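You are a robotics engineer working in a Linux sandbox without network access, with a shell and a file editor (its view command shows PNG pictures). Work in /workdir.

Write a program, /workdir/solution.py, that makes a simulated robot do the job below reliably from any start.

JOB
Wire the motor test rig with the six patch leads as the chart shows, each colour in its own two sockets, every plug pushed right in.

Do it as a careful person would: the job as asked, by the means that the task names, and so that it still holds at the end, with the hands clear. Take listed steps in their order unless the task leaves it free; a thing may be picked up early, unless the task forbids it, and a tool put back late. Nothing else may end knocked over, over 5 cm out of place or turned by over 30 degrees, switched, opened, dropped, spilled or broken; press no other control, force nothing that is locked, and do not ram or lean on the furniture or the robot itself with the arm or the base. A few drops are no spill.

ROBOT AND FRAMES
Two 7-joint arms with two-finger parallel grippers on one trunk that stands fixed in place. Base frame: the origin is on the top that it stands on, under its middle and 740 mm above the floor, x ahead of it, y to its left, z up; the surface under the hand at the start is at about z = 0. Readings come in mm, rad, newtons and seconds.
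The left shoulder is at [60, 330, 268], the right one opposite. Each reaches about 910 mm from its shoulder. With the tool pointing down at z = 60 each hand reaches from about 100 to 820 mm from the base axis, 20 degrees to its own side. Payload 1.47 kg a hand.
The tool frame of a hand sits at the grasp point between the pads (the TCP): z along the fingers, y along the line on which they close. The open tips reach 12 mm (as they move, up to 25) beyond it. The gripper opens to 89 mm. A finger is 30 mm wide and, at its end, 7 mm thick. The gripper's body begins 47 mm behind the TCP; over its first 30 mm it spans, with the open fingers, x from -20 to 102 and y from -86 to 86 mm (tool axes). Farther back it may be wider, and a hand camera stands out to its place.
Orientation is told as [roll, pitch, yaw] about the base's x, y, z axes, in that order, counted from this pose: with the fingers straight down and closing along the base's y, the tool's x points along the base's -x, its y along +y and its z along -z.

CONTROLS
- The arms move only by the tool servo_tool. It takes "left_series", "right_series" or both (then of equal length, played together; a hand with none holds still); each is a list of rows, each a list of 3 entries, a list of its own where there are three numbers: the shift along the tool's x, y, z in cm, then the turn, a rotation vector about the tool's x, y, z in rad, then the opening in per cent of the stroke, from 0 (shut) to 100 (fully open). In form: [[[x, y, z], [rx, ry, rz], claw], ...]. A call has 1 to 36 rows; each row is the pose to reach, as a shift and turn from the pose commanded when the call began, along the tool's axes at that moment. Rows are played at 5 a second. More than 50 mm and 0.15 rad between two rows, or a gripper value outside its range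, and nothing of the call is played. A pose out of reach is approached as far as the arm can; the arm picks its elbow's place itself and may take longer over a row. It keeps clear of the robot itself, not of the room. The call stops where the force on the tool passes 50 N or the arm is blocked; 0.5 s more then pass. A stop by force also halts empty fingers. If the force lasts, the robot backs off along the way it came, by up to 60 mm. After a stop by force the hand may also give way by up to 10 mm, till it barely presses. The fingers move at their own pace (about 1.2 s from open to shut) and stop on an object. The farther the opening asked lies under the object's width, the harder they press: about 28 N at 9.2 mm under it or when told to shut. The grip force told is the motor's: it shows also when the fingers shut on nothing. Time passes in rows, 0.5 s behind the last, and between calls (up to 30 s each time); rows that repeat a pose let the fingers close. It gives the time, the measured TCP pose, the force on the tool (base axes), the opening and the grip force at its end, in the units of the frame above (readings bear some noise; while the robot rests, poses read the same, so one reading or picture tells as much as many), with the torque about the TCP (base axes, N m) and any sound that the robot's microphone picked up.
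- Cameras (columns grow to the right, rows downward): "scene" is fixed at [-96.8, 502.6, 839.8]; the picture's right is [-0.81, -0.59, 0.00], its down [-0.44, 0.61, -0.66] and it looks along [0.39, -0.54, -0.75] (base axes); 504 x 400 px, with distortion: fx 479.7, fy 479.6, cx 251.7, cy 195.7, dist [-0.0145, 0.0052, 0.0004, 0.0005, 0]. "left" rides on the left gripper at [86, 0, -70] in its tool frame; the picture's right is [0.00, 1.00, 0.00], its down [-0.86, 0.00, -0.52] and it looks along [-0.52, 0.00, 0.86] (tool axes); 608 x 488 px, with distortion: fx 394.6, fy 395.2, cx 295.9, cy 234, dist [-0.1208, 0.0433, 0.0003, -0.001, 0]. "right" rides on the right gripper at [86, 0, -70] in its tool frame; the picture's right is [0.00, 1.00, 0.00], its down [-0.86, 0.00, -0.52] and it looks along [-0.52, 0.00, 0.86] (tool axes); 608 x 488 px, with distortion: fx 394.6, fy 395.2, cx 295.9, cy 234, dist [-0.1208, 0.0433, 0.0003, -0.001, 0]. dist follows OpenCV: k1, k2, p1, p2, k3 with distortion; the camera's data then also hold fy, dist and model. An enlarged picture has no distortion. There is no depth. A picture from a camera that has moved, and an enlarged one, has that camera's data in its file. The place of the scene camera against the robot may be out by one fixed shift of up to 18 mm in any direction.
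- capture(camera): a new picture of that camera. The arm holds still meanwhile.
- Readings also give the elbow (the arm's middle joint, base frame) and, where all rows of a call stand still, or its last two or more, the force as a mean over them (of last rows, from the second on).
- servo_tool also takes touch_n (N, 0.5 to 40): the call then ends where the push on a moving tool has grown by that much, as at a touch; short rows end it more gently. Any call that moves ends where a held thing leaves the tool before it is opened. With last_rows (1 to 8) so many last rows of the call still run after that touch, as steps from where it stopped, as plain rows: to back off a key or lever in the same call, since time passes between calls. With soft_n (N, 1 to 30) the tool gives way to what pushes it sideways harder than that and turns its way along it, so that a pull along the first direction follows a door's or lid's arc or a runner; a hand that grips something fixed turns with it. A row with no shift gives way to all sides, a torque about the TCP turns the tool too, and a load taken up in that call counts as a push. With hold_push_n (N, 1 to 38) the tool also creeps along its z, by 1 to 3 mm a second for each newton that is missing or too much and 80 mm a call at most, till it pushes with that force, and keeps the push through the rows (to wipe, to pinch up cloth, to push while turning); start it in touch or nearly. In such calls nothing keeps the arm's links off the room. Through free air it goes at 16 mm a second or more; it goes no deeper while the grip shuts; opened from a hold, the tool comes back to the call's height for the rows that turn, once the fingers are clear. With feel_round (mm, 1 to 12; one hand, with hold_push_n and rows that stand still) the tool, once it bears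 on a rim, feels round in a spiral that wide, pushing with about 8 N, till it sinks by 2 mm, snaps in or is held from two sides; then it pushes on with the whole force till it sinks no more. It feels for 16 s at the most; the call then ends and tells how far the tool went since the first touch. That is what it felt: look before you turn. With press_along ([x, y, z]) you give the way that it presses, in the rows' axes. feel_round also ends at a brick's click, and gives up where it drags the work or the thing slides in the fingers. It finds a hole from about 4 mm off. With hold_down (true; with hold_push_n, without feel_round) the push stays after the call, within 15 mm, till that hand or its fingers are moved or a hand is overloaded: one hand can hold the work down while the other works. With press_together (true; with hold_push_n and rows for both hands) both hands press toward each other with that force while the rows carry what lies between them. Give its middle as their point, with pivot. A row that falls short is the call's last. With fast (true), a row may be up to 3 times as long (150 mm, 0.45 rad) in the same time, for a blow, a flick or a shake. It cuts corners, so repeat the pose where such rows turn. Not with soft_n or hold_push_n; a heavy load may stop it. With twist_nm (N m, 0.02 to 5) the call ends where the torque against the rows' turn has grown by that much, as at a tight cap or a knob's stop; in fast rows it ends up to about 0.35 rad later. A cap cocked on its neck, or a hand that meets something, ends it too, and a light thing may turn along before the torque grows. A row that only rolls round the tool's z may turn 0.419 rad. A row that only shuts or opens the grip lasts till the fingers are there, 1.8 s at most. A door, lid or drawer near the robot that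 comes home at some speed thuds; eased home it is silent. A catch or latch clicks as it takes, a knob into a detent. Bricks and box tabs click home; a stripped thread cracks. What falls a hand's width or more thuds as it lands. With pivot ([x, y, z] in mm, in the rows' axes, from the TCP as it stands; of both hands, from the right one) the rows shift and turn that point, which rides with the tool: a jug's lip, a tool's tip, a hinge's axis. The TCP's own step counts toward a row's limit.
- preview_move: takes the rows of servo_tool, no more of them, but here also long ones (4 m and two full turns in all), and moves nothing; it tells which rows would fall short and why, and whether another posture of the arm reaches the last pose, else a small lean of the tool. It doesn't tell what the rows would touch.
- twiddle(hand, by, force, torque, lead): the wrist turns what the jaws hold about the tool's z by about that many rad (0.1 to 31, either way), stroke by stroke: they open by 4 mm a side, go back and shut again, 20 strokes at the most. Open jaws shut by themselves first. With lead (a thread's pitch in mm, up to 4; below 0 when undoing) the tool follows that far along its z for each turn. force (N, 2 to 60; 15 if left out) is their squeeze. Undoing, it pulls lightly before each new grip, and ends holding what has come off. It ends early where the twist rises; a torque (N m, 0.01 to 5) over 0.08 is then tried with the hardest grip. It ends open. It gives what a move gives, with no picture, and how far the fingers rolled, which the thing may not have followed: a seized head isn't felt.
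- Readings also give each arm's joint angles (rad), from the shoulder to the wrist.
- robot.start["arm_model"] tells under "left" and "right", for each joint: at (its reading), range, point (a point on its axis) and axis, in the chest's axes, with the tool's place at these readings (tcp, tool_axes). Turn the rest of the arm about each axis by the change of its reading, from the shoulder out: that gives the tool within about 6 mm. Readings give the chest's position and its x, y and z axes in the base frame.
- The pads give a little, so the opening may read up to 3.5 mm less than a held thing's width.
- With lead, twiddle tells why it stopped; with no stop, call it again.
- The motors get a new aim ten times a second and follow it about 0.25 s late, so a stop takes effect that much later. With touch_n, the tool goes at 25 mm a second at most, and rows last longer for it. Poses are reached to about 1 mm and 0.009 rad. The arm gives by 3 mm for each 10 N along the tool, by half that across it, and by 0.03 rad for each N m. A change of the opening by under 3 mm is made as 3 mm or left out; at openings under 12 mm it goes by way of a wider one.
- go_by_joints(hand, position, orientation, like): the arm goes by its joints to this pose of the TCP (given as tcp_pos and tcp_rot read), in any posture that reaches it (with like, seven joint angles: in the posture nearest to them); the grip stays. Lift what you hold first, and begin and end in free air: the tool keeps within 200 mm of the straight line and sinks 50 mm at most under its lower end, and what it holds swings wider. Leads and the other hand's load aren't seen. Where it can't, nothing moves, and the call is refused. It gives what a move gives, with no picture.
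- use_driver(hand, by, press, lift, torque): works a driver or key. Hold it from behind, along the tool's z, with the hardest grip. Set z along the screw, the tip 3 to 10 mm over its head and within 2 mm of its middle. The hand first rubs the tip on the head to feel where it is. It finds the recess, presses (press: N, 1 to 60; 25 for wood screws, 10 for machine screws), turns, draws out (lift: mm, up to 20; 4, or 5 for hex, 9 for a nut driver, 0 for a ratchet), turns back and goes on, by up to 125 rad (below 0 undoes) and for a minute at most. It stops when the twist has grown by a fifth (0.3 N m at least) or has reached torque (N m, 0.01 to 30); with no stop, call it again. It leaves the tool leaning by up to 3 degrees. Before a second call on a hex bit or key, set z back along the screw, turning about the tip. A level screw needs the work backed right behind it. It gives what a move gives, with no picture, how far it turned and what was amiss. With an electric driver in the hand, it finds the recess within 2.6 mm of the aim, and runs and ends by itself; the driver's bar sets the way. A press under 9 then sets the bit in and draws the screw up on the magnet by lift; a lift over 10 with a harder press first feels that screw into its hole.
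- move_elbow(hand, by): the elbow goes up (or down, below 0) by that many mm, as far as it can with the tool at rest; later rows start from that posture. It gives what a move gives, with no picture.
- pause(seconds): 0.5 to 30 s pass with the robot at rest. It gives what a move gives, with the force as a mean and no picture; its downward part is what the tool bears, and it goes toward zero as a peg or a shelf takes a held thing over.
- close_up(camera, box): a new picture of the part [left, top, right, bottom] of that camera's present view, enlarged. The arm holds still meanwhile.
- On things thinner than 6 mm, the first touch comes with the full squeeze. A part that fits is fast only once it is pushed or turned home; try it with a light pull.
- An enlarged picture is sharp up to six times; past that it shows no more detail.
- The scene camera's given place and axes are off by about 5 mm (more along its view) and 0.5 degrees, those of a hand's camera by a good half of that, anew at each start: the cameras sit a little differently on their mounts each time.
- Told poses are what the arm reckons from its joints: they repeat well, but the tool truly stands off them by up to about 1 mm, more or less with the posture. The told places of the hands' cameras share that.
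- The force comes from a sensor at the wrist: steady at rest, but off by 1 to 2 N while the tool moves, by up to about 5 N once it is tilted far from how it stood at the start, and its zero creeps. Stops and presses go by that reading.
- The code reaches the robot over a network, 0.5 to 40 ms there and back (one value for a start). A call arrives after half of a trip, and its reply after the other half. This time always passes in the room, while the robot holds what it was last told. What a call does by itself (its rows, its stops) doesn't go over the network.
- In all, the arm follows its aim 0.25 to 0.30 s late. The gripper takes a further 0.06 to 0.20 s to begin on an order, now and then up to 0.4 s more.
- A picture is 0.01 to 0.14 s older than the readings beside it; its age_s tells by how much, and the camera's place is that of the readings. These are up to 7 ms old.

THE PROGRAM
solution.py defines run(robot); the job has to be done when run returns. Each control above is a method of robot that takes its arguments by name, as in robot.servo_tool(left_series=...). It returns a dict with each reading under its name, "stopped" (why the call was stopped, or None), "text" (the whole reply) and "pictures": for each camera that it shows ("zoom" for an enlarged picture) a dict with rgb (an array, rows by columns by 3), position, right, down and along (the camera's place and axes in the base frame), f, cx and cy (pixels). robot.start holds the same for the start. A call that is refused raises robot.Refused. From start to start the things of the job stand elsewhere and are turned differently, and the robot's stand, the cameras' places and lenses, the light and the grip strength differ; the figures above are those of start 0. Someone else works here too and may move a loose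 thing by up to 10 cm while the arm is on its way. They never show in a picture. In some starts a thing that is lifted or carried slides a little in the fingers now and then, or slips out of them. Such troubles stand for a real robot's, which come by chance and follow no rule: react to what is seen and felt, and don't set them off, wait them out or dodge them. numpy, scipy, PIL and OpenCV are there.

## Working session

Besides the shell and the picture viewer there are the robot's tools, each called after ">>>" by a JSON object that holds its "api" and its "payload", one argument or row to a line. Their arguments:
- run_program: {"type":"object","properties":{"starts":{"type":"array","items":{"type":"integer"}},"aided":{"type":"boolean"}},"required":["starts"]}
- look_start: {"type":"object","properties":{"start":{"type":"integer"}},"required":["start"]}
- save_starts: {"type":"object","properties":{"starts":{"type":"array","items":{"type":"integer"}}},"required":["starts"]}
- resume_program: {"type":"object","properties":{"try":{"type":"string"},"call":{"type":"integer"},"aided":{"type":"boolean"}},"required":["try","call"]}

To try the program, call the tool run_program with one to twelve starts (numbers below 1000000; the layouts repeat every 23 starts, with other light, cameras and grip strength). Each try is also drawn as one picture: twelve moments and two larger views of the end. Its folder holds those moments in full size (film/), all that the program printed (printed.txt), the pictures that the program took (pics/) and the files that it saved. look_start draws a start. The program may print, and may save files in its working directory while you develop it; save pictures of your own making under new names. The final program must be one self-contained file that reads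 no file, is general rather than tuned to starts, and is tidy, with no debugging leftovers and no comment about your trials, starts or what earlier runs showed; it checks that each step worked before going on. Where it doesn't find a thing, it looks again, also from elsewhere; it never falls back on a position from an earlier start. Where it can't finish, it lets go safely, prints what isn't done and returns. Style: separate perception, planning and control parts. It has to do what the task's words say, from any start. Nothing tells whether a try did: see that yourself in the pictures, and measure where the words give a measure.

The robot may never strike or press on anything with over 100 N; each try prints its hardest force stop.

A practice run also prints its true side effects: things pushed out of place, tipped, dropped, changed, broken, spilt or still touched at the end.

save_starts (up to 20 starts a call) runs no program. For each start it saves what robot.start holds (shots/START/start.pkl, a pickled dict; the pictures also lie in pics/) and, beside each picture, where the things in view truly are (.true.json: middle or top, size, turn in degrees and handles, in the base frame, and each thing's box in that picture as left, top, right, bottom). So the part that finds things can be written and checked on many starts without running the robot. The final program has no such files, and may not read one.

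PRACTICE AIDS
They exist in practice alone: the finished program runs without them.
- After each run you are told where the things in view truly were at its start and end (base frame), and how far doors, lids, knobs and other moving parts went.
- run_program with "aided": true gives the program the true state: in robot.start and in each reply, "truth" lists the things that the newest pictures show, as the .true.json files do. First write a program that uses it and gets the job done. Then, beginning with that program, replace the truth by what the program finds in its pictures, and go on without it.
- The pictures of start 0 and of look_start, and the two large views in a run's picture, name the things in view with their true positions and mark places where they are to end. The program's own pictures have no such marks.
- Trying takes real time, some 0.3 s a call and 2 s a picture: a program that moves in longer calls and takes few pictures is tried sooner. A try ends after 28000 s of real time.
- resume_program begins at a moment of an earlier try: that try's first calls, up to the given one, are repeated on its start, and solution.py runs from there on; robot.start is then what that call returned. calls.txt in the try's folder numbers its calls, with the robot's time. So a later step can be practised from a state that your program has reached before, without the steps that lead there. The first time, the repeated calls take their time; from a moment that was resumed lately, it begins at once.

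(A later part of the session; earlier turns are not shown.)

```bash
cd /workdir; cat src/o_job.py src/n_handwork.py
```

```text
# ======================================================================
# The job
# ======================================================================

PINCH_COST = 4.0
STANDING_SCORE = 0.45
MOST_TRIES = 14
PREFERRED_ORDER = ("red", "blue", "green", "yellow", "white", "black")


class Job:
    """Knows what is in the sockets and in the hands, and chooses each next step by that."""

    def __init__(self, robot):
        self.cell = Cell(robot)
        self.arms, self.work = self.cell.arms, Handwork(self.cell)
        self.wiring, self.lookout, self.errand = {}, None, None
        self.plugs = {}  # the plugs in the sockets, home or not
        self.home, self.doubtful, self.checked = set(), set(), set()
        self.tries, self.presses = dict.fromkeys(COLOURS, 0), dict.fromkeys(SOCKETS, 0)
        self.airs, self.failed_grasps = 0, []

    def prepare(self):
        self.cell.calibrate()
        self.wiring = self.cell.read_wiring()
        self.lookout = Lookout(self.cell)

    def colour_of(self, name):
        return next(colour for colour, names in self.wiring.items() if name in names)

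    def partner_of(self, name):
        return next(other for other in self.wiring[self.colour_of(name)] if other != name)

    # ---- picking a lead up

    def next_colour(self, fresh):
        """Of the leads that are still loose: one that lies on the rig, else one that lies uppermost."""
        lookout = self.lookout

        def rank(colour):
            return (4 * sum(lower == colour and upper in fresh for upper, lower in lookout.crossings)
                    + 3 * (2 - sum(plug.score > SURE_SCORE for plug in lookout.plugs[colour]))
                    - 12 * within(BOARD, self.cell.rig.to_local(lookout.hints[colour])).any()
                    + 1.5 * self.tries[colour] + 0.5 * PREFERRED_ORDER.index(colour))

        likeliest = lookout.hints[min(fresh, key=rank)]
        group = [c for c in fresh if cKDTree(likeliest).query(lookout.hints[c])[0].min() < 230]
        lookout.search({c: [] for c in group}, 125.0)
        if not any(plug.score > SURE_SCORE for c in group for plug in lookout.plugs[c]):
            lookout.search({c: [] for c in group}, np.inf)
        return min(group, key=rank)

    def best_hand(self, place, plan):
        """The cheaper of the carries that `plan` makes for each hand; the second hand is asked only if need be."""
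        best = None
        for penalty, hand in zip((0.0, 0.5), self.cell.hands_for(place)):
            if best is None or best.cost > GOOD_COST - 1:
                if carry := plan(self.cell.room_for(hand), hand):
                    carry.cost += penalty
                    best = cheapest([best, carry])
        return best

    def with_failures(self, poses, costs):
        """The costs of grasps, raised for those like one that has failed."""
        for failed in self.failed_grasps:
            costs = costs + 3.0 * ((np.linalg.norm(poses[:, :3] - failed[:3], axis=1) < 8)
                                   & (np.linalg.norm(frames_of(poses) - frames_of(failed), axis=(1, 2)) < 0.4))
        return costs

    def lift_by_plug(self, plug, clutter, far_end):
        rolled, roll = rolled_down(plug)
        poses, costs = plug_grasps(self.cell.room, rolled, clutter, self.errand.others + self.lookout.others(plug))
        debug("grasps", costs[:3], round(np.degrees(roll)))
        if len(poses) == 0:
            return None
        costs = self.with_failures(poses, costs) + 4.0 * roll ** 2
        lift = self.best_hand(plug.origin, lambda room, hand: plan_lift(room, hand, self.errand, rolled, poses, costs, far_end))
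        if lift:
            lift.plug, lift.hold, lift.top = plug, Hold.of_plug(rolled.seen_from(lift.route[0])), -4
        return lift

    def lift_by_cable(self, plug, clutter, far_end):
        pinches = cable_pinches(self.cell.room, clutter, self.errand.colour, plug, self.errand.others + self.lookout.others(plug))
        pinches = [(place, poses, self.with_failures(poses, costs) + PINCH_COST) for place, poses, costs in pinches]
        for place, poses, costs in sorted(pinches, key=lambda pinch: pinch[2].min())[:4]:
            if lift := self.best_hand(place, lambda room, hand: plan_pinch(room, hand, place, poses, costs, far_end)):
                points = np.array([place, place + 20 * unit(place - plug.origin)])
                lift.plug, lift.hold, lift.top = None, Hold(*in_tool(lift.route[:1], points)[0]), -1
                return lift
        return None

    def begin(self, colour):
        self.tries[colour] += 1
        self.airs = 0
        self.checked.clear()
        self.errand = Errand(self.cell.rig, colour, self.wiring[colour], self.plugs)

    def grasp(self, lift):
        colour, hand = self.errand.colour, lift.hand
        debug("lift", colour, hand, "plug" if lift.plug else "cable", round(lift.cost, 1), lift.route[0])
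        self.failed_grasps.append(lift.route[0])
        self.work.come_above(lift, OPENING, 40.0)
        drift = self.work.drift(hand, colour, lift.plug) if lift.plug else np.zeros(3)
        self.work.take(hand, shifted(lift.route[0], drift), lift.hold)
        self.lookout.forget(colour)

    def pick_up(self, colour):
        """Takes a loose lead by a plug, or else by its cable, and holds it up."""
        self.begin(colour)
        seen, measured, best = self.lookout.plugs[colour], [], None
        for rough in sorted(seen, key=lambda p: plug_grasps(self.cell.room, rolled_down(p)[0], None, [])[1].min(initial=5.0)):
            plug, clutter = self.lookout.measure(colour, rough)
            if plug.score > 0.3:
                measured.append((plug, clutter, next((p for p in seen if p is not rough), None)))
            if plug.score > SURE_SCORE - 0.05:
                best = cheapest([best, self.lift_by_plug(*measured[-1])])
            if best and best.cost < GOOD_COST - 1:
                break
        if best is None or best.cost > GOOD_COST + 1:
            best = cheapest([best] + [self.lift_by_cable(*sight) for sight in measured])
        if best is None:
            raise Setback(f"no way to take the {colour} lead")
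        self.grasp(best)
        self.work.carry({best.hand: best.part(0, best.top)})

    def pull_out(self, name):
        """Takes a plug out of its socket again; if its partner is in none, the whole lead is held up by it."""
        colour, partner = self.colour_of(name), self.plugs.get(self.partner_of(name))
        self.begin(colour)
        if partner is None:
            self.lookout.hints[colour] = self.plugs[name].origin[None]
            self.lookout.search({colour: [self.plugs[name]]}, 150.0)
        plug, clutter = self.lookout.measure_standing(colour, self.cell.rig.sockets[name])
        self.doubtful.add(name)
        if plug.score < STANDING_SCORE:
            raise Setback(f"there is no {colour} plug to be seen in {name}")
        if partner:
            self.errand.serve_both(name)
        lift = self.lift_by_plug(plug, clutter, None if partner else next(iter(self.lookout.plugs[colour]), None))
        if lift is None:
            raise Setback(f"no way to take the {colour} plug out again")
        self.grasp(lift)
        self.forget_plug(name)
        self.work.carry({lift.hand: lift.part(0, 1 if partner else lift.top)})

    # ---- with a lead in the hands

    def carry_on(self, hand, corners):
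        """Takes a hand with its lead along some corners, with the other arm out of the way."""
        self.cell.park(other_hand(hand))
        carry = cheapest(carries_on(self.cell.room, hand, self.arms.poses[hand], Line(corners)))
        if carry:
            self.work.carry({hand: carry.route[1:]})
        return carry is not None

    def catch_far_end(self, holder):
        """Holds the lead up with one hand, and takes the plug that hangs below with the other."""
        work, colour, hold, top = self.work, self.errand.colour, self.work.holds[holder], top_place(holder)
        place = work.place(holder)
        if np.linalg.norm(place - top) > 20 or np.linalg.norm(lean_and_twist(self.arms.poses[holder])[0]) > 0.05:
            work.mind_lead(place, 60.0)
            if not self.carry_on(holder, [(place, 0, 1, 0), (aloft(place), 0.3, 0.5, 0), (top, 1, 0, 0)]):
                raise Setback(f"the {holder} hand can't hold the lead up")
        work.mind_lead(carried(self.arms.poses[holder], hold.anchor[None])[0], 75.0)
        plug, cable = self.lookout.measure_hanging(colour, holder, hold.anchor, (0.0, 0.7, -0.5)[(self.airs - 1) % 3])
        plan = plan_catch(self.cell.room, holder, self.arms.poses[holder], self.errand, plug, cable)
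        if plan is None:
            raise Setback(f"no way to take the hanging {colour} plug")
        offer, catch = plan
        debug("catch", round(catch.cost, 1), catch.route[0], "slant", round(np.degrees(np.arccos(np.clip(catch.held.pin[2], -1, 1)))), catch.held.boot)
        work.carry({holder: offer.route[1:]})
        work.mind_lead(offer.line.points[-1] + HANG * UP, 30.0)
        work.catch(catch, colour)

    def bring_in(self):
        """With both hands on a lead: brings it to the rig and sets one plug in, or else leaves it to one hand."""
        work, holds = self.work, self.work.holds
        weaker, surer = sorted(holds, key=lambda hand: -holds[hand].misses if holds[hand].plug else -np.inf)
        helds = {hand: hold.plug for hand, hold in holds.items()}
        fit = holds[weaker].plug and not holds[surer].misses
        descent = fit and plan_descent(self.cell.room, self.arms.poses, helds, self.errand, surer)
        if descent:
            work.carry({hand: carry.part(0, STEPS[-1]) for hand, carry in descent.items()})
            self.set_in(surer, helds[surer], descent[surer].route[-1][5])
            return
        plug = helds[surer].carried_to(self.arms.poses[surer])
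        if release := plan_release(self.cell.room, weaker, self.arms.poses[weaker], work.place(weaker), plug):
            work.carry({weaker: release.route[1:]})
        work.let_go(weaker)

    def set_in(self, hand, held, yaw):
        name, socket = self.errand.names[hand], self.errand.sockets[hand]
        self.work.holds[hand].misses += 1
        self.work.set_in(hand, held, socket, yaw)
        boot = frames_of(np.r_[0, 0, 0, upright_angles(held.pin, yaw)]) @ held.boot
        self.plugs[name], self.presses[name] = seated_plug(socket, heading(boot)), 0
        debug("IN", self.errand.colour, name)

    def set_second_in(self, hand):
        """Shows the plug to the other hand, whose plug is in its socket, and sets it in."""
        hold, partner = self.work.holds[hand], self.plugs[self.partner_of(self.errand.names[hand])]
        self.cell.park(other_hand(hand))
        finish = hold.misses < 3 and plan_finish(self.cell.room, hand, self.arms.poses[hand], hold.plug, self.errand, partner)
        if not finish:
            self.work.withdraw(hand)
            return
        self.work.carry({hand: finish.part(0, 2)})
        held, angles = self.work.inspect(hand, self.errand.colour), finish.route[-1][3:]
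        self.work.carry({hand: pose_with(held.tip, self.errand.sockets[hand] + 30 * UP, angles)[None]})
        self.set_in(hand, held, angles[2])

    def put_down(self):
        """Gives up on the lead in the hands, and lays it on a rack if it can."""
        *others, hand = self.work.holds
        for other in others:
            self.work.let_go(other)
        rig, place = self.cell.rig, self.work.place(hand)
        racks = [rig.to_base([[x, y, RACK_Z], [-x, y, RACK_Z]]) for y in (304, -304) for x in (70, -70)]
        try:
            if not any(name in self.plugs for name in self.wiring[self.errand.colour]):
                self.work.mind_lead(place, 60.0)
                any(self.carry_on(hand, lay_corners(place, *ends)) for ends in racks[::int(side_of(hand))])
        finally:
            self.lookout.hints[self.errand.colour] = self.work.place(hand)[None]
            self.work.withdraw(hand)

    def go_on_in_the_air(self):
        hand = next(iter(self.work.holds))
        self.airs += 1
        if self.airs > 12:
            self.put_down()
        elif len(self.work.holds) == 2:
            self.bring_in()
        elif self.partner_of(self.errand.names[hand]) in self.plugs:
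            self.set_second_in(hand)
        else:
            self.catch_far_end(hand)

    # ---- with the plugs in their sockets

    def forget_plug(self, name):
        self.plugs.pop(name, None)
        self.home.discard(name)
        self.doubtful.discard(name)

    def press_home(self, name):
        self.presses[name] += 1
        self.doubtful.add(name)
        top = self.cell.rig.sockets[name] + SEATED_TOP * UP
        others = [plug for other, plug in self.plugs.items() if other != name]
        touch = self.best_hand(top, lambda room, hand: plan_touch(room, hand, top, others))
        if touch is None or not self.work.press(touch):
            raise Setback(f"the {self.colour_of(name)} plug is not home in {name}")
        self.doubtful.discard(name)
        self.home.add(name)
        debug("SEATED", name, len(self.home))

    def look_at(self, name):
        """Looks whether there is a plug in a socket, and whether it is home."""
        colour, socket = self.colour_of(name), self.cell.rig.sockets[name]
        self.forget_plug(name)
        self.doubtful.add(name)
        plug, _ = self.lookout.measure_standing(colour, socket, 2)
        self.doubtful.discard(name)
        self.lookout.hints[colour] = socket[None]
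        if plug.score > STANDING_SCORE:
            self.plugs[name] = seated_plug(socket, heading(plug.boot))
            if self.presses[name] and plug.origin[2] - PANEL_Z - BODY_FOOT < 1.3:
                self.home.add(name)
                self.checked.add(name)

    # ---- step by step

    def step(self):
        """Does the next thing; tells whether there was any left to do."""
        self.cell.room.lead = None
        hopeful = [name for name in self.plugs if self.tries[self.colour_of(name)] < MOST_TRIES]
        fresh = [c for c, names in self.wiring.items() if self.tries[c] < MOST_TRIES and not set(names) & set(self.plugs)]
        if self.work.holds:
            self.go_on_in_the_air()
        elif self.doubtful:
            self.look_at(min(self.doubtful))
        elif lone := [name for name in hopeful if self.partner_of(name) not in self.plugs]:
            self.pull_out(lone[0])
        elif proud := [name for name in hopeful if name not in self.home]:
            name = min(proud, key=self.presses.get)
            (self.press_home if self.presses[name] < 2 else self.pull_out)(name)
        elif fresh:
            self.pick_up(self.next_colour(fresh))
        elif unchecked := [name for name in SOCKETS if name in self.home - self.checked]:
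            self.look_at(unchecked[0])
        else:
            return False
        return True

    def recover(self):
        """After a setback: notes what the hands have lost, and lifts the empty ones clear."""
        for hand in self.work.slipped():
            self.lookout.hints[self.errand.colour] = self.work.place(hand)[None]
            del self.work.holds[hand]
        for hand in set(HANDS) - self.cell.parked - set(self.work.holds):
            with contextlib.suppress(Setback):
                self.work.withdraw(hand)

    def wire(self):
        for _ in range(300):
            try:
                if not self.step():
                    return
            except Setback as setback:
                print("Setback:", setback)
                self.recover()

# ======================================================================
# Control: taking, setting in and pressing home
# ======================================================================

SEATED_TOP = BODY_FOOT - BODY_TOP
PLUG_WIDTHS, CABLE_WIDTHS = (10.0, 13.6), (0.9, 7.5)
STEEPEST_PITCH = np.radians(63.0)
PRESS_FORCES = (7.0, 12.0, 16.0, 19.0, 21.0, 23.0, 25.0, 27.0, 29.0, 30.0, 30.0, 30.0)


class Hold:
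    """What a hand has of a lead, in the tool's axes: the point held, about where the cable falls from, and the plug."""

    def __init__(self, point, anchor, plug=None):
        self.point, self.anchor, self.plug = point, anchor, plug
        self.widths = PLUG_WIDTHS if plug else CABLE_WIDTHS
        self.misses = 0

    @classmethod
    def of_plug(cls, plug):
        return cls(plug.origin, plug.boot_end + 15 * plug.boot, plug)


class Handwork:
    def __init__(self, cell):
        self.cell, self.arms = cell, cell.arms
        self.holds = {}

    def place(self, hand):
        """Where the point is that a hand holds."""
        return carried(self.arms.poses[hand], self.holds[hand].point[None])[0]

    def slipped(self):
        """The hands that have lost what they held."""
        return [hand for hand, hold in self.holds.items() if self.arms.openings[hand] < hold.widths[0]]

    def mind_lead(self, top, radius):
        """Keeps the other arm clear of a lead that hangs from a point."""
        self.cell.room.lead = (top, top - (HANG + 15) * UP, radius)

    def lower(self, hand, goal, touch, step=1.5):
        """Goes slowly toward a pose until it is there or touches; returns how far above it the hand stopped."""
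        self.arms.move(hand, goal, step, touch_n=touch)
        return self.arms.poses[hand][2] - goal[2]

    def come_to_entry(self, carry, opening):
        if not self.cell.go(carry.hand, carry.entry):
            raise Setback(f"the {carry.hand} arm has no way to the plug")
        if abs(self.arms.claws[carry.hand] * STROKE / 100 - opening) > 0.5:
            self.arms.set_opening(carry.hand, opening)

    def come_above(self, carry, opening, height):
        self.cell.park(other_hand(carry.hand))
        self.come_to_entry(carry, opening)
        self.arms.reach_through(carry.hand, [raised(carry.route[0], height)], 20.0)

    def drift(self, hand, colour, plug):
        """Looks from above the grasp whether the plug is still there, and returns how far off it seems."""
        if not in_picture(self.arms.poses[hand][None], plug.middle[None]).all():
            return np.zeros(3)
        view = self.arms.enlarged(hand, plug.middle, 30.0)
        fitter = PlugFitter([view], [lead_maps(view, view.px_per_mm(plug.middle))[1][colour]], plug.middle)
        seen = fitter.refine(plug.origin, plug.frame, near_pose(plug, 1.5, 0.01))
        debug("drift", seen.middle - plug.middle, plug=seen, views=[view], rig=self.cell.rig)
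        if fitter.colour_share(seen.origin[None], seen.frame[None])[0] < 0.3:
            raise Setback(f"the {colour} plug is no longer where it was")
        return (seen.middle - plug.middle) * (seen.score > 0.5)

    def shut(self, hand, hold):
        """Shuts the fingers, and checks that what they hold is of the right width."""
        self.arms.set_opening(hand, 0.0)
        debug("shut", self.arms.openings[hand])
        if not hold.widths[0] < self.arms.openings[hand] < hold.widths[1]:
            raise Setback(f"the fingers shut to {self.arms.openings[hand]:.1f} mm")
        self.holds[hand] = hold

    def take(self, hand, pose, hold):
        if self.lower(hand, raised(pose, 5.0), 8.0, 5.0) > 3 or self.lower(hand, raised(pose, -0.6), 3.5, 1.0) > 4.0:
            raise Setback(f"something stops the fingers {self.arms.poses[hand][2] - pose[2]:.0f} mm too high")
        self.shut(hand, hold)

    def catch(self, catch, colour):
        """Takes a plug that hangs in the air, after a closer look on the way in."""
        hand, grasp, views = catch.hand, catch.route[0], []
        plug = catch.held.carried_to(grasp)
        self.come_to_entry(catch, AIR_OPENING)
        try:
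            for distance in (ENTRY_RISE, 50.0):
                self.arms.reach_through(hand, [drawn_back(grasp, distance)], 20.0)
                views.append(self.arms.enlarged(hand, plug.middle, 40.0))
            fitter = PlugFitter(views, [lead_maps(view, view.px_per_mm(plug.middle))[1][colour] for view in views], plug.middle)
            origins = plug.origin + grid(*[np.arange(-8, 9, 2)] * 2) @ views[-1].axes[:, :2].T
            seen = fitter.best_of(origins, np.tile(plug.frame, (len(origins), 1, 1)), 1.5, 3, near_pose(plug, 2.0, 0.04))
            debug("nearer", (seen.middle - plug.middle) @ frames_of(grasp), round(np.degrees(np.linalg.norm(turn_between(plug.frame, seen.frame)))), plug=seen, views=views, rig=self.cell.rig)
            if seen.score < 0.35:
                raise Setback(f"the {colour} plug doesn't hang where it should")
            spin = seen.frame @ plug.frame.T
            grasp = moved_poses(grasp, spin, seen.origin - spin @ plug.origin)
            self.arms.reach_through(hand, [drawn_back(grasp, 40.0), grasp, grasp], 10.0)
            self.shut(hand, Hold.of_plug(seen.seen_from(self.arms.poses[hand])))
        except Setback:
            self.arms.set_opening(hand, AIR_OPENING)
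            self.arms.move(hand, drawn_back(grasp, ENTRY_RISE), 20.0)
            raise

    def carry(self, ways):
        """Takes one hand or both through some poses, as long as they keep hold."""
        for first in range(0, max(map(len, ways.values())), 7):
            for hand, poses in ways.items():
                if not arm_can_follow(cleared_for(self.cell.room, hand), hand, poses[first:first + 7], -15.0):
                    raise Setback(f"the {hand} arm has no room to go on")
            self.arms.reach_together({hand: poses[first:first + 7] for hand, poses in ways.items()}, 25.0)
            if self.slipped():
                raise Setback("the lead slipped out of the fingers")

    def let_go(self, hand):
        """Drops one end of a lead that the other hand holds too, and draws back."""
        del self.holds[hand]
        self.arms.set_opening(hand, 50.0)
        self.arms.wait(1.0)
        self.arms.move(hand, drawn_back(self.arms.poses[hand], 70.0), 20.0)

    def inspect(self, hand, colour):
        """How the plug now sits in the fingers: the other hand looks from the side."""
        cell, other, held = self.cell, other_hand(hand), self.holds[hand].plug
        cost, showing = plan_showing(cell.room, hand, self.arms.poses[hand], held) or (np.inf, None)
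        if cost > 10.0:
            debug("inspect none", cost)
            return held
        self.carry({hand: showing[None]})
        pose = self.arms.poses[hand]
        cell.go_to_best(other, *side_look_choices(cell.room, other, held, pose))
        view = self.arms.enlarged(other, held.carried_to(pose).origin + 6 * held.carried_to(pose).pin, 36.0)
        cell.park(other)
        seen = HeldPlugFitter(view, colour, pose).fit(held)
        debug("inspect", round(cost, 1), (seen.tip - held.tip) @ np.c_[np.cross([0, 1, 0], held.pin), held.pin], plug=seen.carried_to(pose), views=[view], rig=self.cell.rig, dump=(colour, held, pose, seen))
        return seen if seen.score > 0.35 else held

    def set_in(self, hand, held, socket, yaw):
        """Lowers the pin into the socket as far as it goes easily and the fingers allow, and lets go."""
        angles = upright_angles(held.pin, yaw)
        if angles[1] > STEEPEST_PITCH + 0.2:
            raise Setback("the plug has turned too far in the fingers")
        angles[1] = min(angles[1], STEEPEST_PITCH)
        mouth = pose_with(held.tip, socket, angles)
        goal = raised(mouth, -min(14.5, carried(mouth, HAND_POINTS)[:, 2].min() - PANEL_Z - 0.3))

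        def depth():
            return mouth[2] - self.arms.poses[hand][2]

        self.arms.reach_through(hand, [raised(mouth, 12.0), raised(mouth, 3.0)])
        unloaded = self.arms.forces[hand]
        self.lower(hand, goal, 6.0)
        debug("depth", round(depth(), 1), "of", round(mouth[2] - goal[2], 1))
        if depth() < 4.0:
            self.arms.follow(hand, [self.arms.poses[hand]] * 3, hold_push_n=10.0, feel_round=4.0,
                             press_along=(-UP @ frames_of(mouth)).tolist())
            debug("feel", round(depth(), 1), (self.arms.poses[hand] - mouth)[:2], self.arms.forces[hand] - unloaded)
        self.bear_down(hand, (5.0, 7.0, 8.0, 8.0), unloaded, min(mouth[2] - 9.0, goal[2] + 4.0))
        debug("stood", round(depth(), 1))
        if depth() < 6.0 or self.arms.openings[hand] < PLUG_WIDTHS[0]:
            self.arms.move(hand, raised(mouth, 28.0), 10.0)
            raise Setback("the pin didn't go into the socket")
        del self.holds[hand]
        self.arms.set_opening(hand, OPENING + 2)
        self.arms.reach_through(hand, [raised(self.arms.poses[hand], height) for height in (10.0, 35.0, ENTRY_RISE)])

    def bear_down(self, hand, forces, unloaded, floor):
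        """Pushes down with each force in turn until the hand is below a height, eases off, and returns the height reached."""
        for force in forces:
            if self.arms.poses[hand][2] > floor:
                self.arms.push(hand, force, unloaded)
                debug("  push", force, round(self.arms.poses[hand][2] - floor, 1), self.arms.forces[hand] - unloaded) if VERBOSE else None
        reached = self.arms.poses[hand][2]
        for _ in range(4):
            if np.linalg.norm(self.arms.forces[hand] - unloaded) > 2.5:
                self.arms.push(hand, 0.0, unloaded)
        return reached

    def press(self, touch):
        """Pushes on the top of the plug in a socket with the shut fingers, and tells whether it is home."""
        hand, top = touch.hand, touch.route[0]
        self.come_above(touch, 0.0, 17.0)
        unloaded = self.arms.forces[hand]
        first = self.lower(hand, raised(top, -4.0), 4.0) - 4.0
        proud = self.bear_down(hand, PRESS_FORCES, unloaded, top[2] + 0.8) - top[2]
        if proud < 0.8:
            proud = self.bear_down(hand, (10.0, 16.0), unloaded, top[2] - 2.5) - top[2]
        debug("press", round(first, 1), round(proud, 1))
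        self.arms.move(hand, raised(top, 15.0))
        self.arms.reach_through(hand, [raised(top, ENTRY_RISE)])
        return -2.5 < proud < 0.8

    def withdraw(self, hand):
        """Sets down whatever the hand holds, and lifts it clear with the fingers wide enough to keep hold of nothing."""
        def height():
            return self.cell.room.furniture_distance(carried(self.arms.poses[hand], HAND_POINTS)).min()

        self.holds.pop(hand, None)
        if self.arms.claws[hand] == 0 and self.arms.openings[hand] > 1.0:
            self.arms.move(hand, raised(self.arms.poses[hand], -max(height() - 8, 0)), 5.0, touch_n=5.0)
        if height() < ENTRY_RISE - 20:
            self.arms.set_opening(hand, OPENING + 2)
            tips = carried(self.arms.poses[hand], HAND_POINTS[HAND_POINTS[:, 2] > 15])
            above = raised(self.arms.poses[hand], max((self.cell.rig.height(tips, 25.0) + 3 - tips[:, 2]).max(), 3))
            self.arms.move(hand, above, 10.0)
            self.arms.set_opening(hand, 44.0)
            self.arms.move(hand, raised(above, ENTRY_RISE - height()), 20.0)
        self.arms.set_opening(hand, OPENING)
```

```bash
cd /workdir; cat src/j_pair.py src/j_carry.py
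```

```text
# ======================================================================
# Planning: two hands on one lead
# ======================================================================
# One hand lifts a lead by one end, the other takes the plug that then hangs below, and together they bring both
# plugs to their sockets. So no plug ever has to be picked up from among the modules.

GOOD_COST = 5.0
CATCH_Z, HOVER_Z = 275.0, PANEL_Z + PIN_TIP + 45
STEPS = np.arange(31)
ASIDE, SUNK, TURNED = (np.interp(STEPS, span, [0, 1]) for span in ([0, 15], [10, 30], [13, 28]))


def side_of(hand):
    return 1.0 if hand == "left" else -1.0


def top_place(hand):
    """Where a hand holds a lead up."""
    return np.array([350.0, 20.0 * side_of(hand), CATCH_Z + HANG])


def cable_course(a, b):
    """About where the cable lies between two seated plugs."""
    t = np.linspace(0, 1, 30)[:, None]
    reaches = np.arange(10, 200, 5.0)[:, None, None]
    curves = ((1 - t) ** 3 * a.boot_end + 3 * (1 - t) ** 2 * t * (a.boot_end + reaches * a.boot)
              + 3 * (1 - t) * t ** 2 * (b.boot_end + reaches * b.boot) + t ** 3 * b.boot_end)
    lengths = np.linalg.norm(np.diff(curves, axis=1), axis=-1).sum(1)
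    return curves[np.abs(lengths - CABLE_LENGTH).argmin()]


class Errand:
    """A lead's two sockets, by the hand that serves each, and how well its cable would lie for any two boot headings."""

    def __init__(self, rig, colour, names, seated):
        self.colour, self.others = colour, [plug for name, plug in seated.items() if name not in names]
        self.names = dict(zip(HANDS, sorted(names, key=lambda name: -rig.sockets[name][1])))
        self.sockets = {hand: rig.sockets[name] for hand, name in self.names.items()}
        self.reaches = {}
        left, right = self.sockets.values()
        empty = np.array([rig.sockets[name][:2] for name in SOCKETS if name not in seated and name not in names]).reshape(-1, 2)
        natural = np.interp(np.linalg.norm(right - left), [105, 160], np.radians([75, 50]))
        offs = wrap(YAWS - heading(right - left)), wrap(YAWS - heading(left - right))
        bends = [0.6 * (np.abs(off) - natural) ** 2 + 4.0 * np.maximum(np.abs(off) - 1.8, 0) for off in offs]
        self.table = bends[0][:, None] + bends[1] + 0.8 * np.maximum(np.outer(*np.sin(offs)), 0)
        for i, j in np.argwhere(self.table < 6.0):
            course = cable_course(seated_plug(left, YAWS[i]), seated_plug(right, YAWS[j]))
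            gaps = np.linalg.norm(course[:, None, :2] - empty, axis=-1).min(0)
            self.table[i, j] += 3.0 * np.exp(-(gaps / 25) ** 2).sum()
        self.table -= self.table.min()

    def serve_both(self, name):
        """Lets either hand serve one of the sockets."""
        if self.names["left"] != name:
            self.table = self.table.T
        socket = next(self.sockets[hand] for hand in HANDS if self.names[hand] == name)
        self.names, self.sockets = dict.fromkeys(HANDS, name), dict.fromkeys(HANDS, socket)
        self.table = np.add.outer(*[self.table.min(1)] * 2)

    def ends(self, room, hand, held, partner=None):
        """For each of YAWS: the pose of a hand with its plug in its socket, and the cost. That goes by the partner
        plug, or as if the other hand did its best."""
        table = self.table if hand == "left" else self.table.T
        boots = table.min(1) if partner is None else table[:, int(round(heading(partner.boot) / YAWS[1])) % len(YAWS)]
        ends, costs = socket_ends(room, held, self.sockets[hand], boots - boots.min(), self.others)
        if hand not in self.reaches:
            self.reaches[hand] = socket_reach(cleared_for(room, hand), hand, self.sockets[hand])
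        return ends, costs + self.reaches[hand][np.abs(SLANTS - ends[0, 4]).argmin()]


def plan_lift(room, hand, errand, plug, poses, costs, far_end):
    """The best way for a hand to take a plug at one of the poses and hold the lead up, such that it can go on to its socket."""
    ends, end_costs = map(np.array, zip(*(errand.ends(room, hand, plug.seen_from(pose)) for pose in poses)))
    line = Line(peel_corners(plug.origin, far_end) + [(top_place(hand), 0.6, 0, 0)] + socket_corners(errand.sockets[hand]))
    return cheapest(takings(room, hand, poses, costs, line, ends, end_costs))


def plan_pinch(room, hand, place, poses, costs, far_end):
    """The best way for a hand to take a cable at one of the poses and hold the lead up."""
    line = Line(peel_corners(place, far_end) + [(top_place(hand), 1, 0, 0)])
    ends = np.tile(UPRIGHT[::2], (len(poses), 1, 1))
    return cheapest(takings(room, hand, poses, costs, line, ends, np.zeros(ends.shape[:2])))


def plan_turns(room, hand, pose, anchor):
    """Four poses, from the present one on, in which a hand shows a hanging lead from different sides; or None."""
    lean = lean_and_twist(pose)[0]
    line = Line([(anchor + 25 * (k % 2) * UP, k / 3, 1, 0) for k in range(4)])
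    spins = np.array([2.6, -2.6, 1.8, -1.8])
    routes = line.routes(np.tile(pose, (4, 1)), np.tile(lean, (4, 1)), spins)
    postures, margins = track(room, hand, np.tile(room.joints[hand], (4, 1)), routes)
    costs = tightness(margins) + 0.1 * postures[:, -1, 6] ** 2 - np.abs(spins)
    return routes[costs.argmin(), line.corners] if np.isfinite(costs.min()) else None


def descent_line(place, socket):
    """From the air to a place over a socket, in steps that both hands take together; and on into the socket."""
    places = place + SUNK[:, None] * (lifted(socket, HOVER_Z) - place)
    return Line(list(zip(places, TURNED, 1 - TURNED, TURNED)) + socket_corners(socket), 70.0)


def waiting_line(descent, place, goal):
    """The way of the other hand meanwhile: round the first plug to one side of it, and down along with it."""
    places = descent.points[:len(ASIDE)]
    before, after, share = place - places[0], goal - places[-1], ASIDE[:, None]
    offsets = (unit((1 - share) * unit(before) + share * unit(after) + share * (1 - share) * UP)
               * ((1 - share) * np.linalg.norm(before) + share * np.linalg.norm(after)))
    return Line(list(zip(places + offsets, ASIDE, 1 - ASIDE, ASIDE)), np.inf)


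def plan_catch(room, holder, pose, errand, plug, cable):
    """How the hand that holds a lead at a pose is to offer the hanging plug, and how the other is to take it.

    Returns both carries, or None."""
    hand, arm = other_hand(holder), room.kinematics[other_hand(holder)]
    grasps, costs = hanging_grasps(plug, cable)
    helds = [plug.seen_from(grasp) for grasp in grasps]
    ends, end_costs = map(np.array, zip(*(errand.ends(room, hand, held) for held in helds)))
    best = None
    for x, y, z in ((370, 70, 0), (430, 40, 0), (310, 110, 0), (380, 110, -50), (400, 110, 30)):
        if best and best[1].cost < GOOD_COST - 1.5:
            break
        place = np.array([x, y * side_of(holder), CATCH_Z + z])
        offers = carries_on(room, holder, pose, Line([(plug.origin, 0, 1, 0), (place, 1, 1, 0)]), count=2 * len(YAWS))
        if not offers:
            continue
        poses = np.vstack([moved_poses(grasps, *motion(pose, offer.route[-1])) for offer in offers])
        offer, grasp = grid(range(len(offers)), range(len(grasps))).astype(int).T
        totals = costs[grasp] + np.array([0.5 * o.cost + 0.05 * o.postures[-1, 6] ** 2 for o in offers])[offer]
        wrists = drawn_back(poses, 250.0)[:, :3]
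        stretch = np.linalg.norm(wrists - arm.shoulder, axis=1)
        awkward = (np.maximum(np.abs(stretch - 470) - 150, 0) / 40 + np.maximum(70 - room.furniture_distance(wrists), 0) / 10
                   + np.maximum((wrists - place)[:, 1] * side_of(holder) + 60, 0) / 40)
        holding = room.kinematics[holder].spheres(np.array([o.postures[-1] for o in offers]))[offer]
        apart = np.min([arm.apart(carried(drawn_back(poses, back), arm.TOOL_SPHERES), arm.TOOL, holding, arm.WHOLE)
                        for back in np.linspace(0, ENTRY_RISE, 3)], 0) - 15
        kept = np.argsort(totals + awkward + 0.5 * tightness(apart) + end_costs[grasp].min(1))[:160]
        offer, grasp = offer[kept], grasp[kept]
        line = descent_line(place, errand.sockets[hand])
        for catch in takings(cleared_for(room, hand), hand, poses[kept], totals[kept], line, ends[grasp], end_costs[grasp],
                             drawn_back, 30):
            offered = offers[offer[catch.start]]
            postures = {holder: offered.postures[[-1, -1]], hand: np.array([catch.entry, catch.postures[0]])}
            catch.cost += 0.5 * tightness(room.arms_apart(postures).min())
            catch.held = helds[grasp[catch.start]]
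            if catch.cost < (best[1].cost if best else np.inf):
                best = offered, catch
    return best


def cable_root(plug):
    """About the last point of the cable that keeps to the boot's way."""
    return plug.boot_end + 10 * plug.boot


def plan_finish(room, hand, pose, held, errand, partner):
    """The way of the second plug from where it has waited: over its partner, to a place for a look, into its socket."""
    socket, place = errand.sockets[hand], held.carried_to(pose).origin
    showing = lifted(partner.origin + 105 * unit(socket - partner.origin), HOVER_Z - 10)
    over = partner.origin + 125 * unit(unit(place - partner.origin) + unit(showing - partner.origin) + 0.5 * UP)
    line = Line([(place, 0, 1, 0), (over, 0.5, 0.5, 0.5), (showing, 1, 0, 1)] + socket_corners(socket))
    return cheapest(carries_on(cleared_for(room, hand), hand, pose, line, *errand.ends(room, hand, held, partner)))


def plan_descent(room, poses, helds, errand, first):
    """A carry for each hand, or None: the `first` from the air to its socket, the other to where it waits meanwhile."""
    second, socket = other_hand(first), errand.sockets[first]
    roots = {hand: cable_root(held)[None] for hand, held in helds.items()}
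    line = descent_line(helds[first].carried_to(poses[first]).origin, socket)
    ins = carries_on(cleared_for(room, first), first, poses[first], line, *errand.ends(room, first, helds[first]), 16)
    waiting, onward = np.minimum(np.arange(len(line.points)), STEPS[-1]), heading(errand.sockets[second] - socket)
    spheres = [room.kinematics[first].spheres(carry.postures) for carry in ins]
    pairs = []
    for bearing in side_of(second) * np.pi / 2 + np.radians([0, 35, -35, 70, -70, 105, -105]):
        way = level(bearing)
        leans, yaws = grid([0.0, 0.45, 0.9], YAWS[::2]).T
        frames = turn(leans[:, None] * np.cross(UP, way)) @ turn(yaws[:, None] * UP) @ TOOL_DOWN
        costs = 0.3 * leans + 0.7 * (1 + frames @ helds[second].boot @ unit(way + 0.5 * UP)) - 0.3 * np.cos(bearing - onward)
        aside = waiting_line(line, carried(poses[second], roots[second])[0], socket + 110 * way + 92 * UP)
        for wait in carries_on(cleared_for(room, second), second, poses[second], aside, pose_of(0 * frames[:, 0], frames), costs, 24):
            beside = room.kinematics[second].spheres(wait.postures)[waiting]
            for carry, centres in zip(ins, spheres):
                gap = Kinematics.apart(centres, Kinematics.WHOLE, beside, Kinematics.WHOLE)
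                spans = carried(carry.route, roots[first]) - carried(wait.route[waiting], roots[second])
                spans = np.linalg.norm(spans[:line.corners[-2], 0], axis=1)
                strain = max(spans.max() - max(spans[0], CABLE_LENGTH - 28) - 2, 0)
                pairs.append((carry.cost + wait.cost + 0.5 * tightness(gap.min() - 10) + (strain / 3) ** 2, carry, wait))
    best, least, tried = None, 30.0, []
    for cost, carry, wait in sorted(pairs, key=lambda pair: pair[0]):
        if cost < least - 1.0 and len(tried) < 24 and tried.count(wait) < 2:
            tried.append(wait)
            finish = plan_finish(room.with_posture(second, wait.postures[-1]), second, wait.route[-1], helds[second],
                                 errand, helds[first].carried_to(carry.route[line.corners[-2]]))
            if finish and cost + finish.cost < least:
                best, least = {first: carry, second: wait}, cost + finish.cost
    debug("descent", round(least, 1), len(ins), len(tried))
    return best


def plan_release(room, hand, pose, place, plug):
    """How a hand that holds a lead at `place` is to bring that end down beside the other hand, which holds `plug`."""
    away = heading(plug.origin - room.kinematics[other_hand(hand)].forward(room.joints[other_hand(hand)][None])[2][0, 4])
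    options = []
    for bearing, rise in itertools.product((away, side_of(hand) * np.pi / 2, away + 0.6, away - 0.6), (0.0, 70.0, 110.0)):
        goal = plug.origin + np.sqrt(145 ** 2 - rise ** 2) * level(bearing) + rise * UP
        for carry in carries_on(room, hand, pose, Line([(place, 0, 1, 0), (goal, 1, 0, 0)])):
            carry.cost += rise / 60
            options.append(carry)
    return cheapest(options)

# ======================================================================
# Planning: the way of one hand with what it holds
# ======================================================================

CABLE_LENGTH = 176.0
LEAD_LENGTH = CABLE_LENGTH + 2 * BOOT_END
CARRY_Z, ENTRY_RISE = 300.0, 130.0
YAWS = np.arange(24) * np.pi / 12
UPRIGHT = np.c_[np.zeros((len(YAWS), 5)), YAWS]


def upright_angles(pin, yaws):
    """Roll, pitch and yaw of the tool that point a pin, given in the tool's axes, straight down."""
    x, y, z = TOOL_DOWN @ pin
    return np.stack(np.broadcast_arrays(np.arctan(y / z), np.arctan2(x, np.hypot(y, z)), yaws), -1)


class Line:
    """A way for the thing held. A corner is a place, the share of the hand's twist that is done by then, and the
    shares that the hand has there of its first and of its last lean."""

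    def __init__(self, corners, spacing=45.0):
        corners = np.array([np.r_[corner] for corner in corners], float)
        steps, self.corners = [corners[0]], [0]
        for a, b in itertools.pairwise(corners):
            count = int(np.ceil(max(np.linalg.norm((b - a)[:3]) / spacing, *np.abs(b - a)[3:] * [14, 4, 4], 1)))
            steps += list(np.linspace(a, b, count + 1)[1:])
            self.corners.append(len(steps) - 1)
        self.points, self.twisted, self.first, self.last = np.split(np.array(steps), [3, 4, 5], 1)

    def routes(self, starts, last_leans, spins):
        """The tool's poses along the line, from each pose at which it has hold of the line's first point."""
        held = in_tool(starts, self.points[:1])[:, 0]
        leans, twists = lean_and_twist(starts)
        frames = (turn(self.first * leans[:, None] + self.last * last_leans[:, None])
                  @ turn((twists[:, None, None] + self.twisted * spins[:, None, None]) * UP) @ TOOL_DOWN)
        return pose_of(self.points - np.einsum("nkij,nj->nki", frames, held), frames)


def aloft(point):
    """A place high above a point, but not too close to the robot."""
    return np.array([max(point[0], 260.0), point[1], max(point[2], CARRY_Z)])


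def peel_corners(place, far_end):
    """Corners that lift a lead off its ground by one place without dragging it; `far_end` is its other plug.

    A plug that stands in a hole of the rack is drawn out slantwise, in line with its boot and pin, lest it wedge."""
    if far_end is None:
        return [(place, 0, 1, 0), (place + 28 * UP, 0, 1, 0), ((place + aloft(place)) / 2, 0, 0.7, 0), (aloft(place), 0.2, 0, 0)]
    span, standing = np.linalg.norm(place - far_end.origin), far_end.tilt < 0.3
    outward = unit(place - far_end.origin)
    pull = unit(unit(lifted(far_end.boot if standing else outward, 0)) + (1.55 if standing else 4.0) * UP)
    corners = [(place, 0, 1, 0), (place + 28 * UP - outward * np.clip(span - 195, 0, 8), 0, 1, 0)]
    if span > 120:
        corners.append((far_end.origin + unit(outward + pull) * min(span, 185), 0, 0.5, 0))
    return corners + [(far_end.origin + 175 * pull, 0.05, 0, 0), (far_end.origin + 245 * pull, 0.15, 0, 0),
                      (aloft(far_end.origin + 245 * pull), 0.3, 0, 0)]


def socket_corners(socket):
    """Corners that bring a plug from above a socket into it, and take the hand away again."""
    return [(socket + height * UP, 1, 0, 1) for height in (PIN_TIP + 28, BODY_FOOT, BODY_FOOT + ENTRY_RISE)]


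def lay_corners(place, landing, goal):
    """Corners that set the hanging end of a lead down on `landing`, and the end that is held on `goal`."""
    return [(place, 0, 1, 0), (aloft(place), 0.3, 0, 0), (lifted(landing, CARRY_Z), 1, 0, 0), (landing + 205 * UP, 1, 0, 0),
            (lifted(landing + 0.4 * (goal - landing), landing[2] + 130), 1, 0, 0), (goal + 45 * UP, 1, 0, 0)]


def socket_ends(room, held, socket, boot_costs, others):
    """For each of YAWS: the tool's pose with the held plug in the socket, and its cost."""
    ends = pose_with(held.origin, socket + (BODY_FOOT + 1.0) * UP, upright_angles(held.pin, YAWS))
    ends = raised(ends, np.maximum(PANEL_Z - carried(ends, HAND_POINTS)[..., 2].min(1), 0) + 0.1)
    boots = np.interp(heading(frames_of(ends) @ held.boot), YAWS, boot_costs, period=2 * np.pi)
    return ends, boots + furniture_costs(room, ends) + plug_costs(ends, others)


def socket_reach(room, hand, socket):
    """For each of SLANTS and YAWS: the cost of the arm's reaching a socket with the tool turned so."""
    poses = pose_with(FINGER_END * UP, socket + 12 * UP, grid([0], SLANTS, YAWS))
    joints, numbers = room.kinematics[hand].postures(poses, room.joints[hand])
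    costs = np.full(len(poses), np.inf)
    if len(joints):
        np.minimum.at(costs, numbers, 0.25 * tightness(room.arm_margin(hand, joints) - 5))
    return costs.reshape(len(SLANTS), -1)


class Carry:
    """A planned way of a hand along a line: the tool's poses, the arm's postures, and which start and end it has."""

    def __init__(self, hand, cost, line, route, postures, start, end):
        self.hand, self.cost, self.line, self.route, self.postures = hand, cost, line, route, postures
        self.start, self.end = start, end
        self.entry = None  # the posture from which the hand comes in to take hold

    def part(self, first, last):
        """The poses from one corner of the line to another."""
        return self.route[self.line.corners[first] + 1:self.line.corners[last] + 1]


def cheapest(carries):
    return min(filter(None, carries), key=lambda carry: carry.cost, default=None)


def track(room, hand, joints, routes, least=0.0):
    """Follows routes from postures as the servo would, while the clearance is above `least`: the postures, and the
    least clearance on the way."""
    postures, margins = np.repeat(joints[:, None], routes.shape[1], 1), np.full(len(joints), np.inf)
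    for step in range(routes.shape[1]):
        alive = margins > least
        if not alive.any():
            break
        reached, error = room.kinematics[hand].approach(postures[alive, max(step - 1, 0)], routes[alive, step], 3)
        postures[alive, step] = reached
        margins[alive] = np.minimum(margins[alive], np.where(error < 0.01, room.arm_margin(hand, reached), -np.inf))
    return postures, margins


def best_carries(room, hand, line, joints, starts, costs, ends, end_costs, count=1):
    """The cheapest few ways along a line. There are, for each start, a posture, a pose, a cost and a choice of ends."""
    start, end, way = grid(range(len(joints)), range(end_costs.shape[1]), (0, 1)).astype(int).T
    leans, twists = lean_and_twist(ends)
    spins = wrap(twists[start, end] - lean_and_twist(starts)[1][start])
    spins -= way * 2 * np.pi * np.where(spins < 0, -1, 1)
    totals = costs[start] + end_costs[start, end] + 0.06 * spins ** 2
    overturn = np.maximum(np.abs(joints[start, 6] - room.kinematics[hand].sense * spins) - 2.5, 0)
    ranks = (totals + overturn).reshape(len(joints), -1)
    ranks = (ranks + 0.1 * ranks.argsort(1).argsort(1)).ravel()
    order = np.argsort(ranks)[:min(np.isfinite(ranks).sum(), 2400)]
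    found = []
    for batch in np.array_split(order, np.arange(300, len(order), 300)):
        if len(batch) == 0 or (len(found) == count and found[-1].cost < totals[batch].min() + 0.3):
            break
        routes = line.routes(starts[start[batch]], leans[start[batch], end[batch]], spins[batch])
        postures, margins = track(room, hand, joints[start[batch]], routes)
        trial = totals[batch] + 0.5 * tightness(margins - 5)
        for k in np.argsort(trial)[:count + 20]:
            if trial[k] < (found[-1].cost if len(found) == count else np.inf) and hand_is_clear(room, routes[k, 1:]):
                found.append(Carry(hand, trial[k], line, routes[k], postures[k], start[batch[k]], end[batch[k]]))
                found = sorted(found, key=lambda carry: carry.cost)[:count]
    return found


def carries_on(room, hand, pose, line, ends=UPRIGHT, end_costs=np.zeros(len(YAWS)), count=1):
    """The cheapest few ways along a line for a hand that has hold already, at its present pose."""
    return best_carries(room, hand, line, room.joints[hand][None], pose[None], np.zeros(1), ends[None], end_costs[None], count)


def takings(room, hand, poses, costs, line, ends, end_costs, back=raised, count=1):
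    """The cheapest few ways to come in to one of the poses, take hold there and follow a line."""
    joints, numbers = room.kinematics[hand].postures(poses, room.joints[hand])
    if len(joints) == 0:
        return []
    ways_in = back(poses[numbers, None], np.linspace(0, ENTRY_RISE, 4) * np.ones((len(joints), 1)))
    entries, margins = track(room, hand, joints, ways_in)
    costs = costs[numbers] + 0.1 * travel_cost(room.joints[hand], entries[:, -1]) + 0.25 * tightness(margins)
    found = best_carries(room, hand, line, joints, poses[numbers], costs, ends[numbers], end_costs[numbers], count)
    for carry in found:
        carry.entry, carry.start = entries[carry.start, -1], numbers[carry.start]
    return found


def plan_touch(room, hand, place, others):
    """The best way for a hand to come straight down on a place with the end of its shut fingers, or else
    slanting, with their lower edge; None if there is none."""
    best, present = None, pose_of(*(part[0] for part in room.kinematics[hand].forward(room.joints[hand][None])[:2]))
    for pitch in (0.0, 0.35, 0.7, -0.35):
        if best is None or best.cost > 2.0:
            angles = grid([0.0], [pitch], YAWS[::2])
            poses = pose_with(np.array([-np.sign(pitch) * FINGER_HALF_WIDTH, 0, finger_reach(0)]), place, angles)
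            costs = (furniture_costs(room, poses) + plug_costs(poses, others) + 1.5 * abs(pitch)
                     + 0.15 * np.abs(wrap(poses[:, 5] - present[5])))
            line = Line([(place + height * UP, 0, 1, 0) for height in (0, 15, 30)])
            best = cheapest([best, *takings(room, hand, poses, costs, line, poses[:, None], np.zeros((len(poses), 1)))])
    return best


def plan_showing(room, hand, pose, held):
    """A pose near the present one in which to show a held plug to the other hand's camera: (cost, pose), or None."""
    best = None
    for spin in (0.0, 0.5, -0.5, 1.0, -1.0, 1.5, -1.5):
        showing = pose_with(held.tip, held.carried_to(pose).tip + 12 * UP, pose[3:] + spin * UP)
        route = straight_route(pose, showing, 30.0)
        postures, margins = track(room, hand, room.joints[hand][None], route[None])
        if (best is None or best[0] > 4.5) and margins[0] > 3 and hand_is_clear(room, route):
            costs = side_look_choices(room.with_posture(hand, postures[0, -1]), other_hand(hand), held, showing)[1]
            option = (costs.min(initial=np.inf) + abs(spin), showing)
            best = option if best is None or option[0] < best[0] else best
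    return best


def hand_is_clear(room, route):
    """Whether the hand keeps off the furniture; what it does with its fingertips right over a socket isn't judged."""
    points = carried(route, HAND_POINTS)
    sockets = cKDTree(room.rig.to_base(SOCKET_POINTS)[:, :2]).query(points[..., :2])[0]
    judged = (HAND_POINTS[:, 2] < 0) | (sockets > 40)
    return min(room.furniture_distance(points[judged]).min(), room.stand_distance(points).min() - 8) > 3.5


def arm_can_follow(room, hand, poses, least):
    """Whether an arm keeps a clearance above `least` on its way from where it is through some poses."""
    route = np.vstack([poses[:1]] + [straight_route(a, b, 45.0) for a, b in itertools.pairwise(poses)])
    return track(room, hand, room.joints[hand][None], route[None], least)[1][0] > least
```

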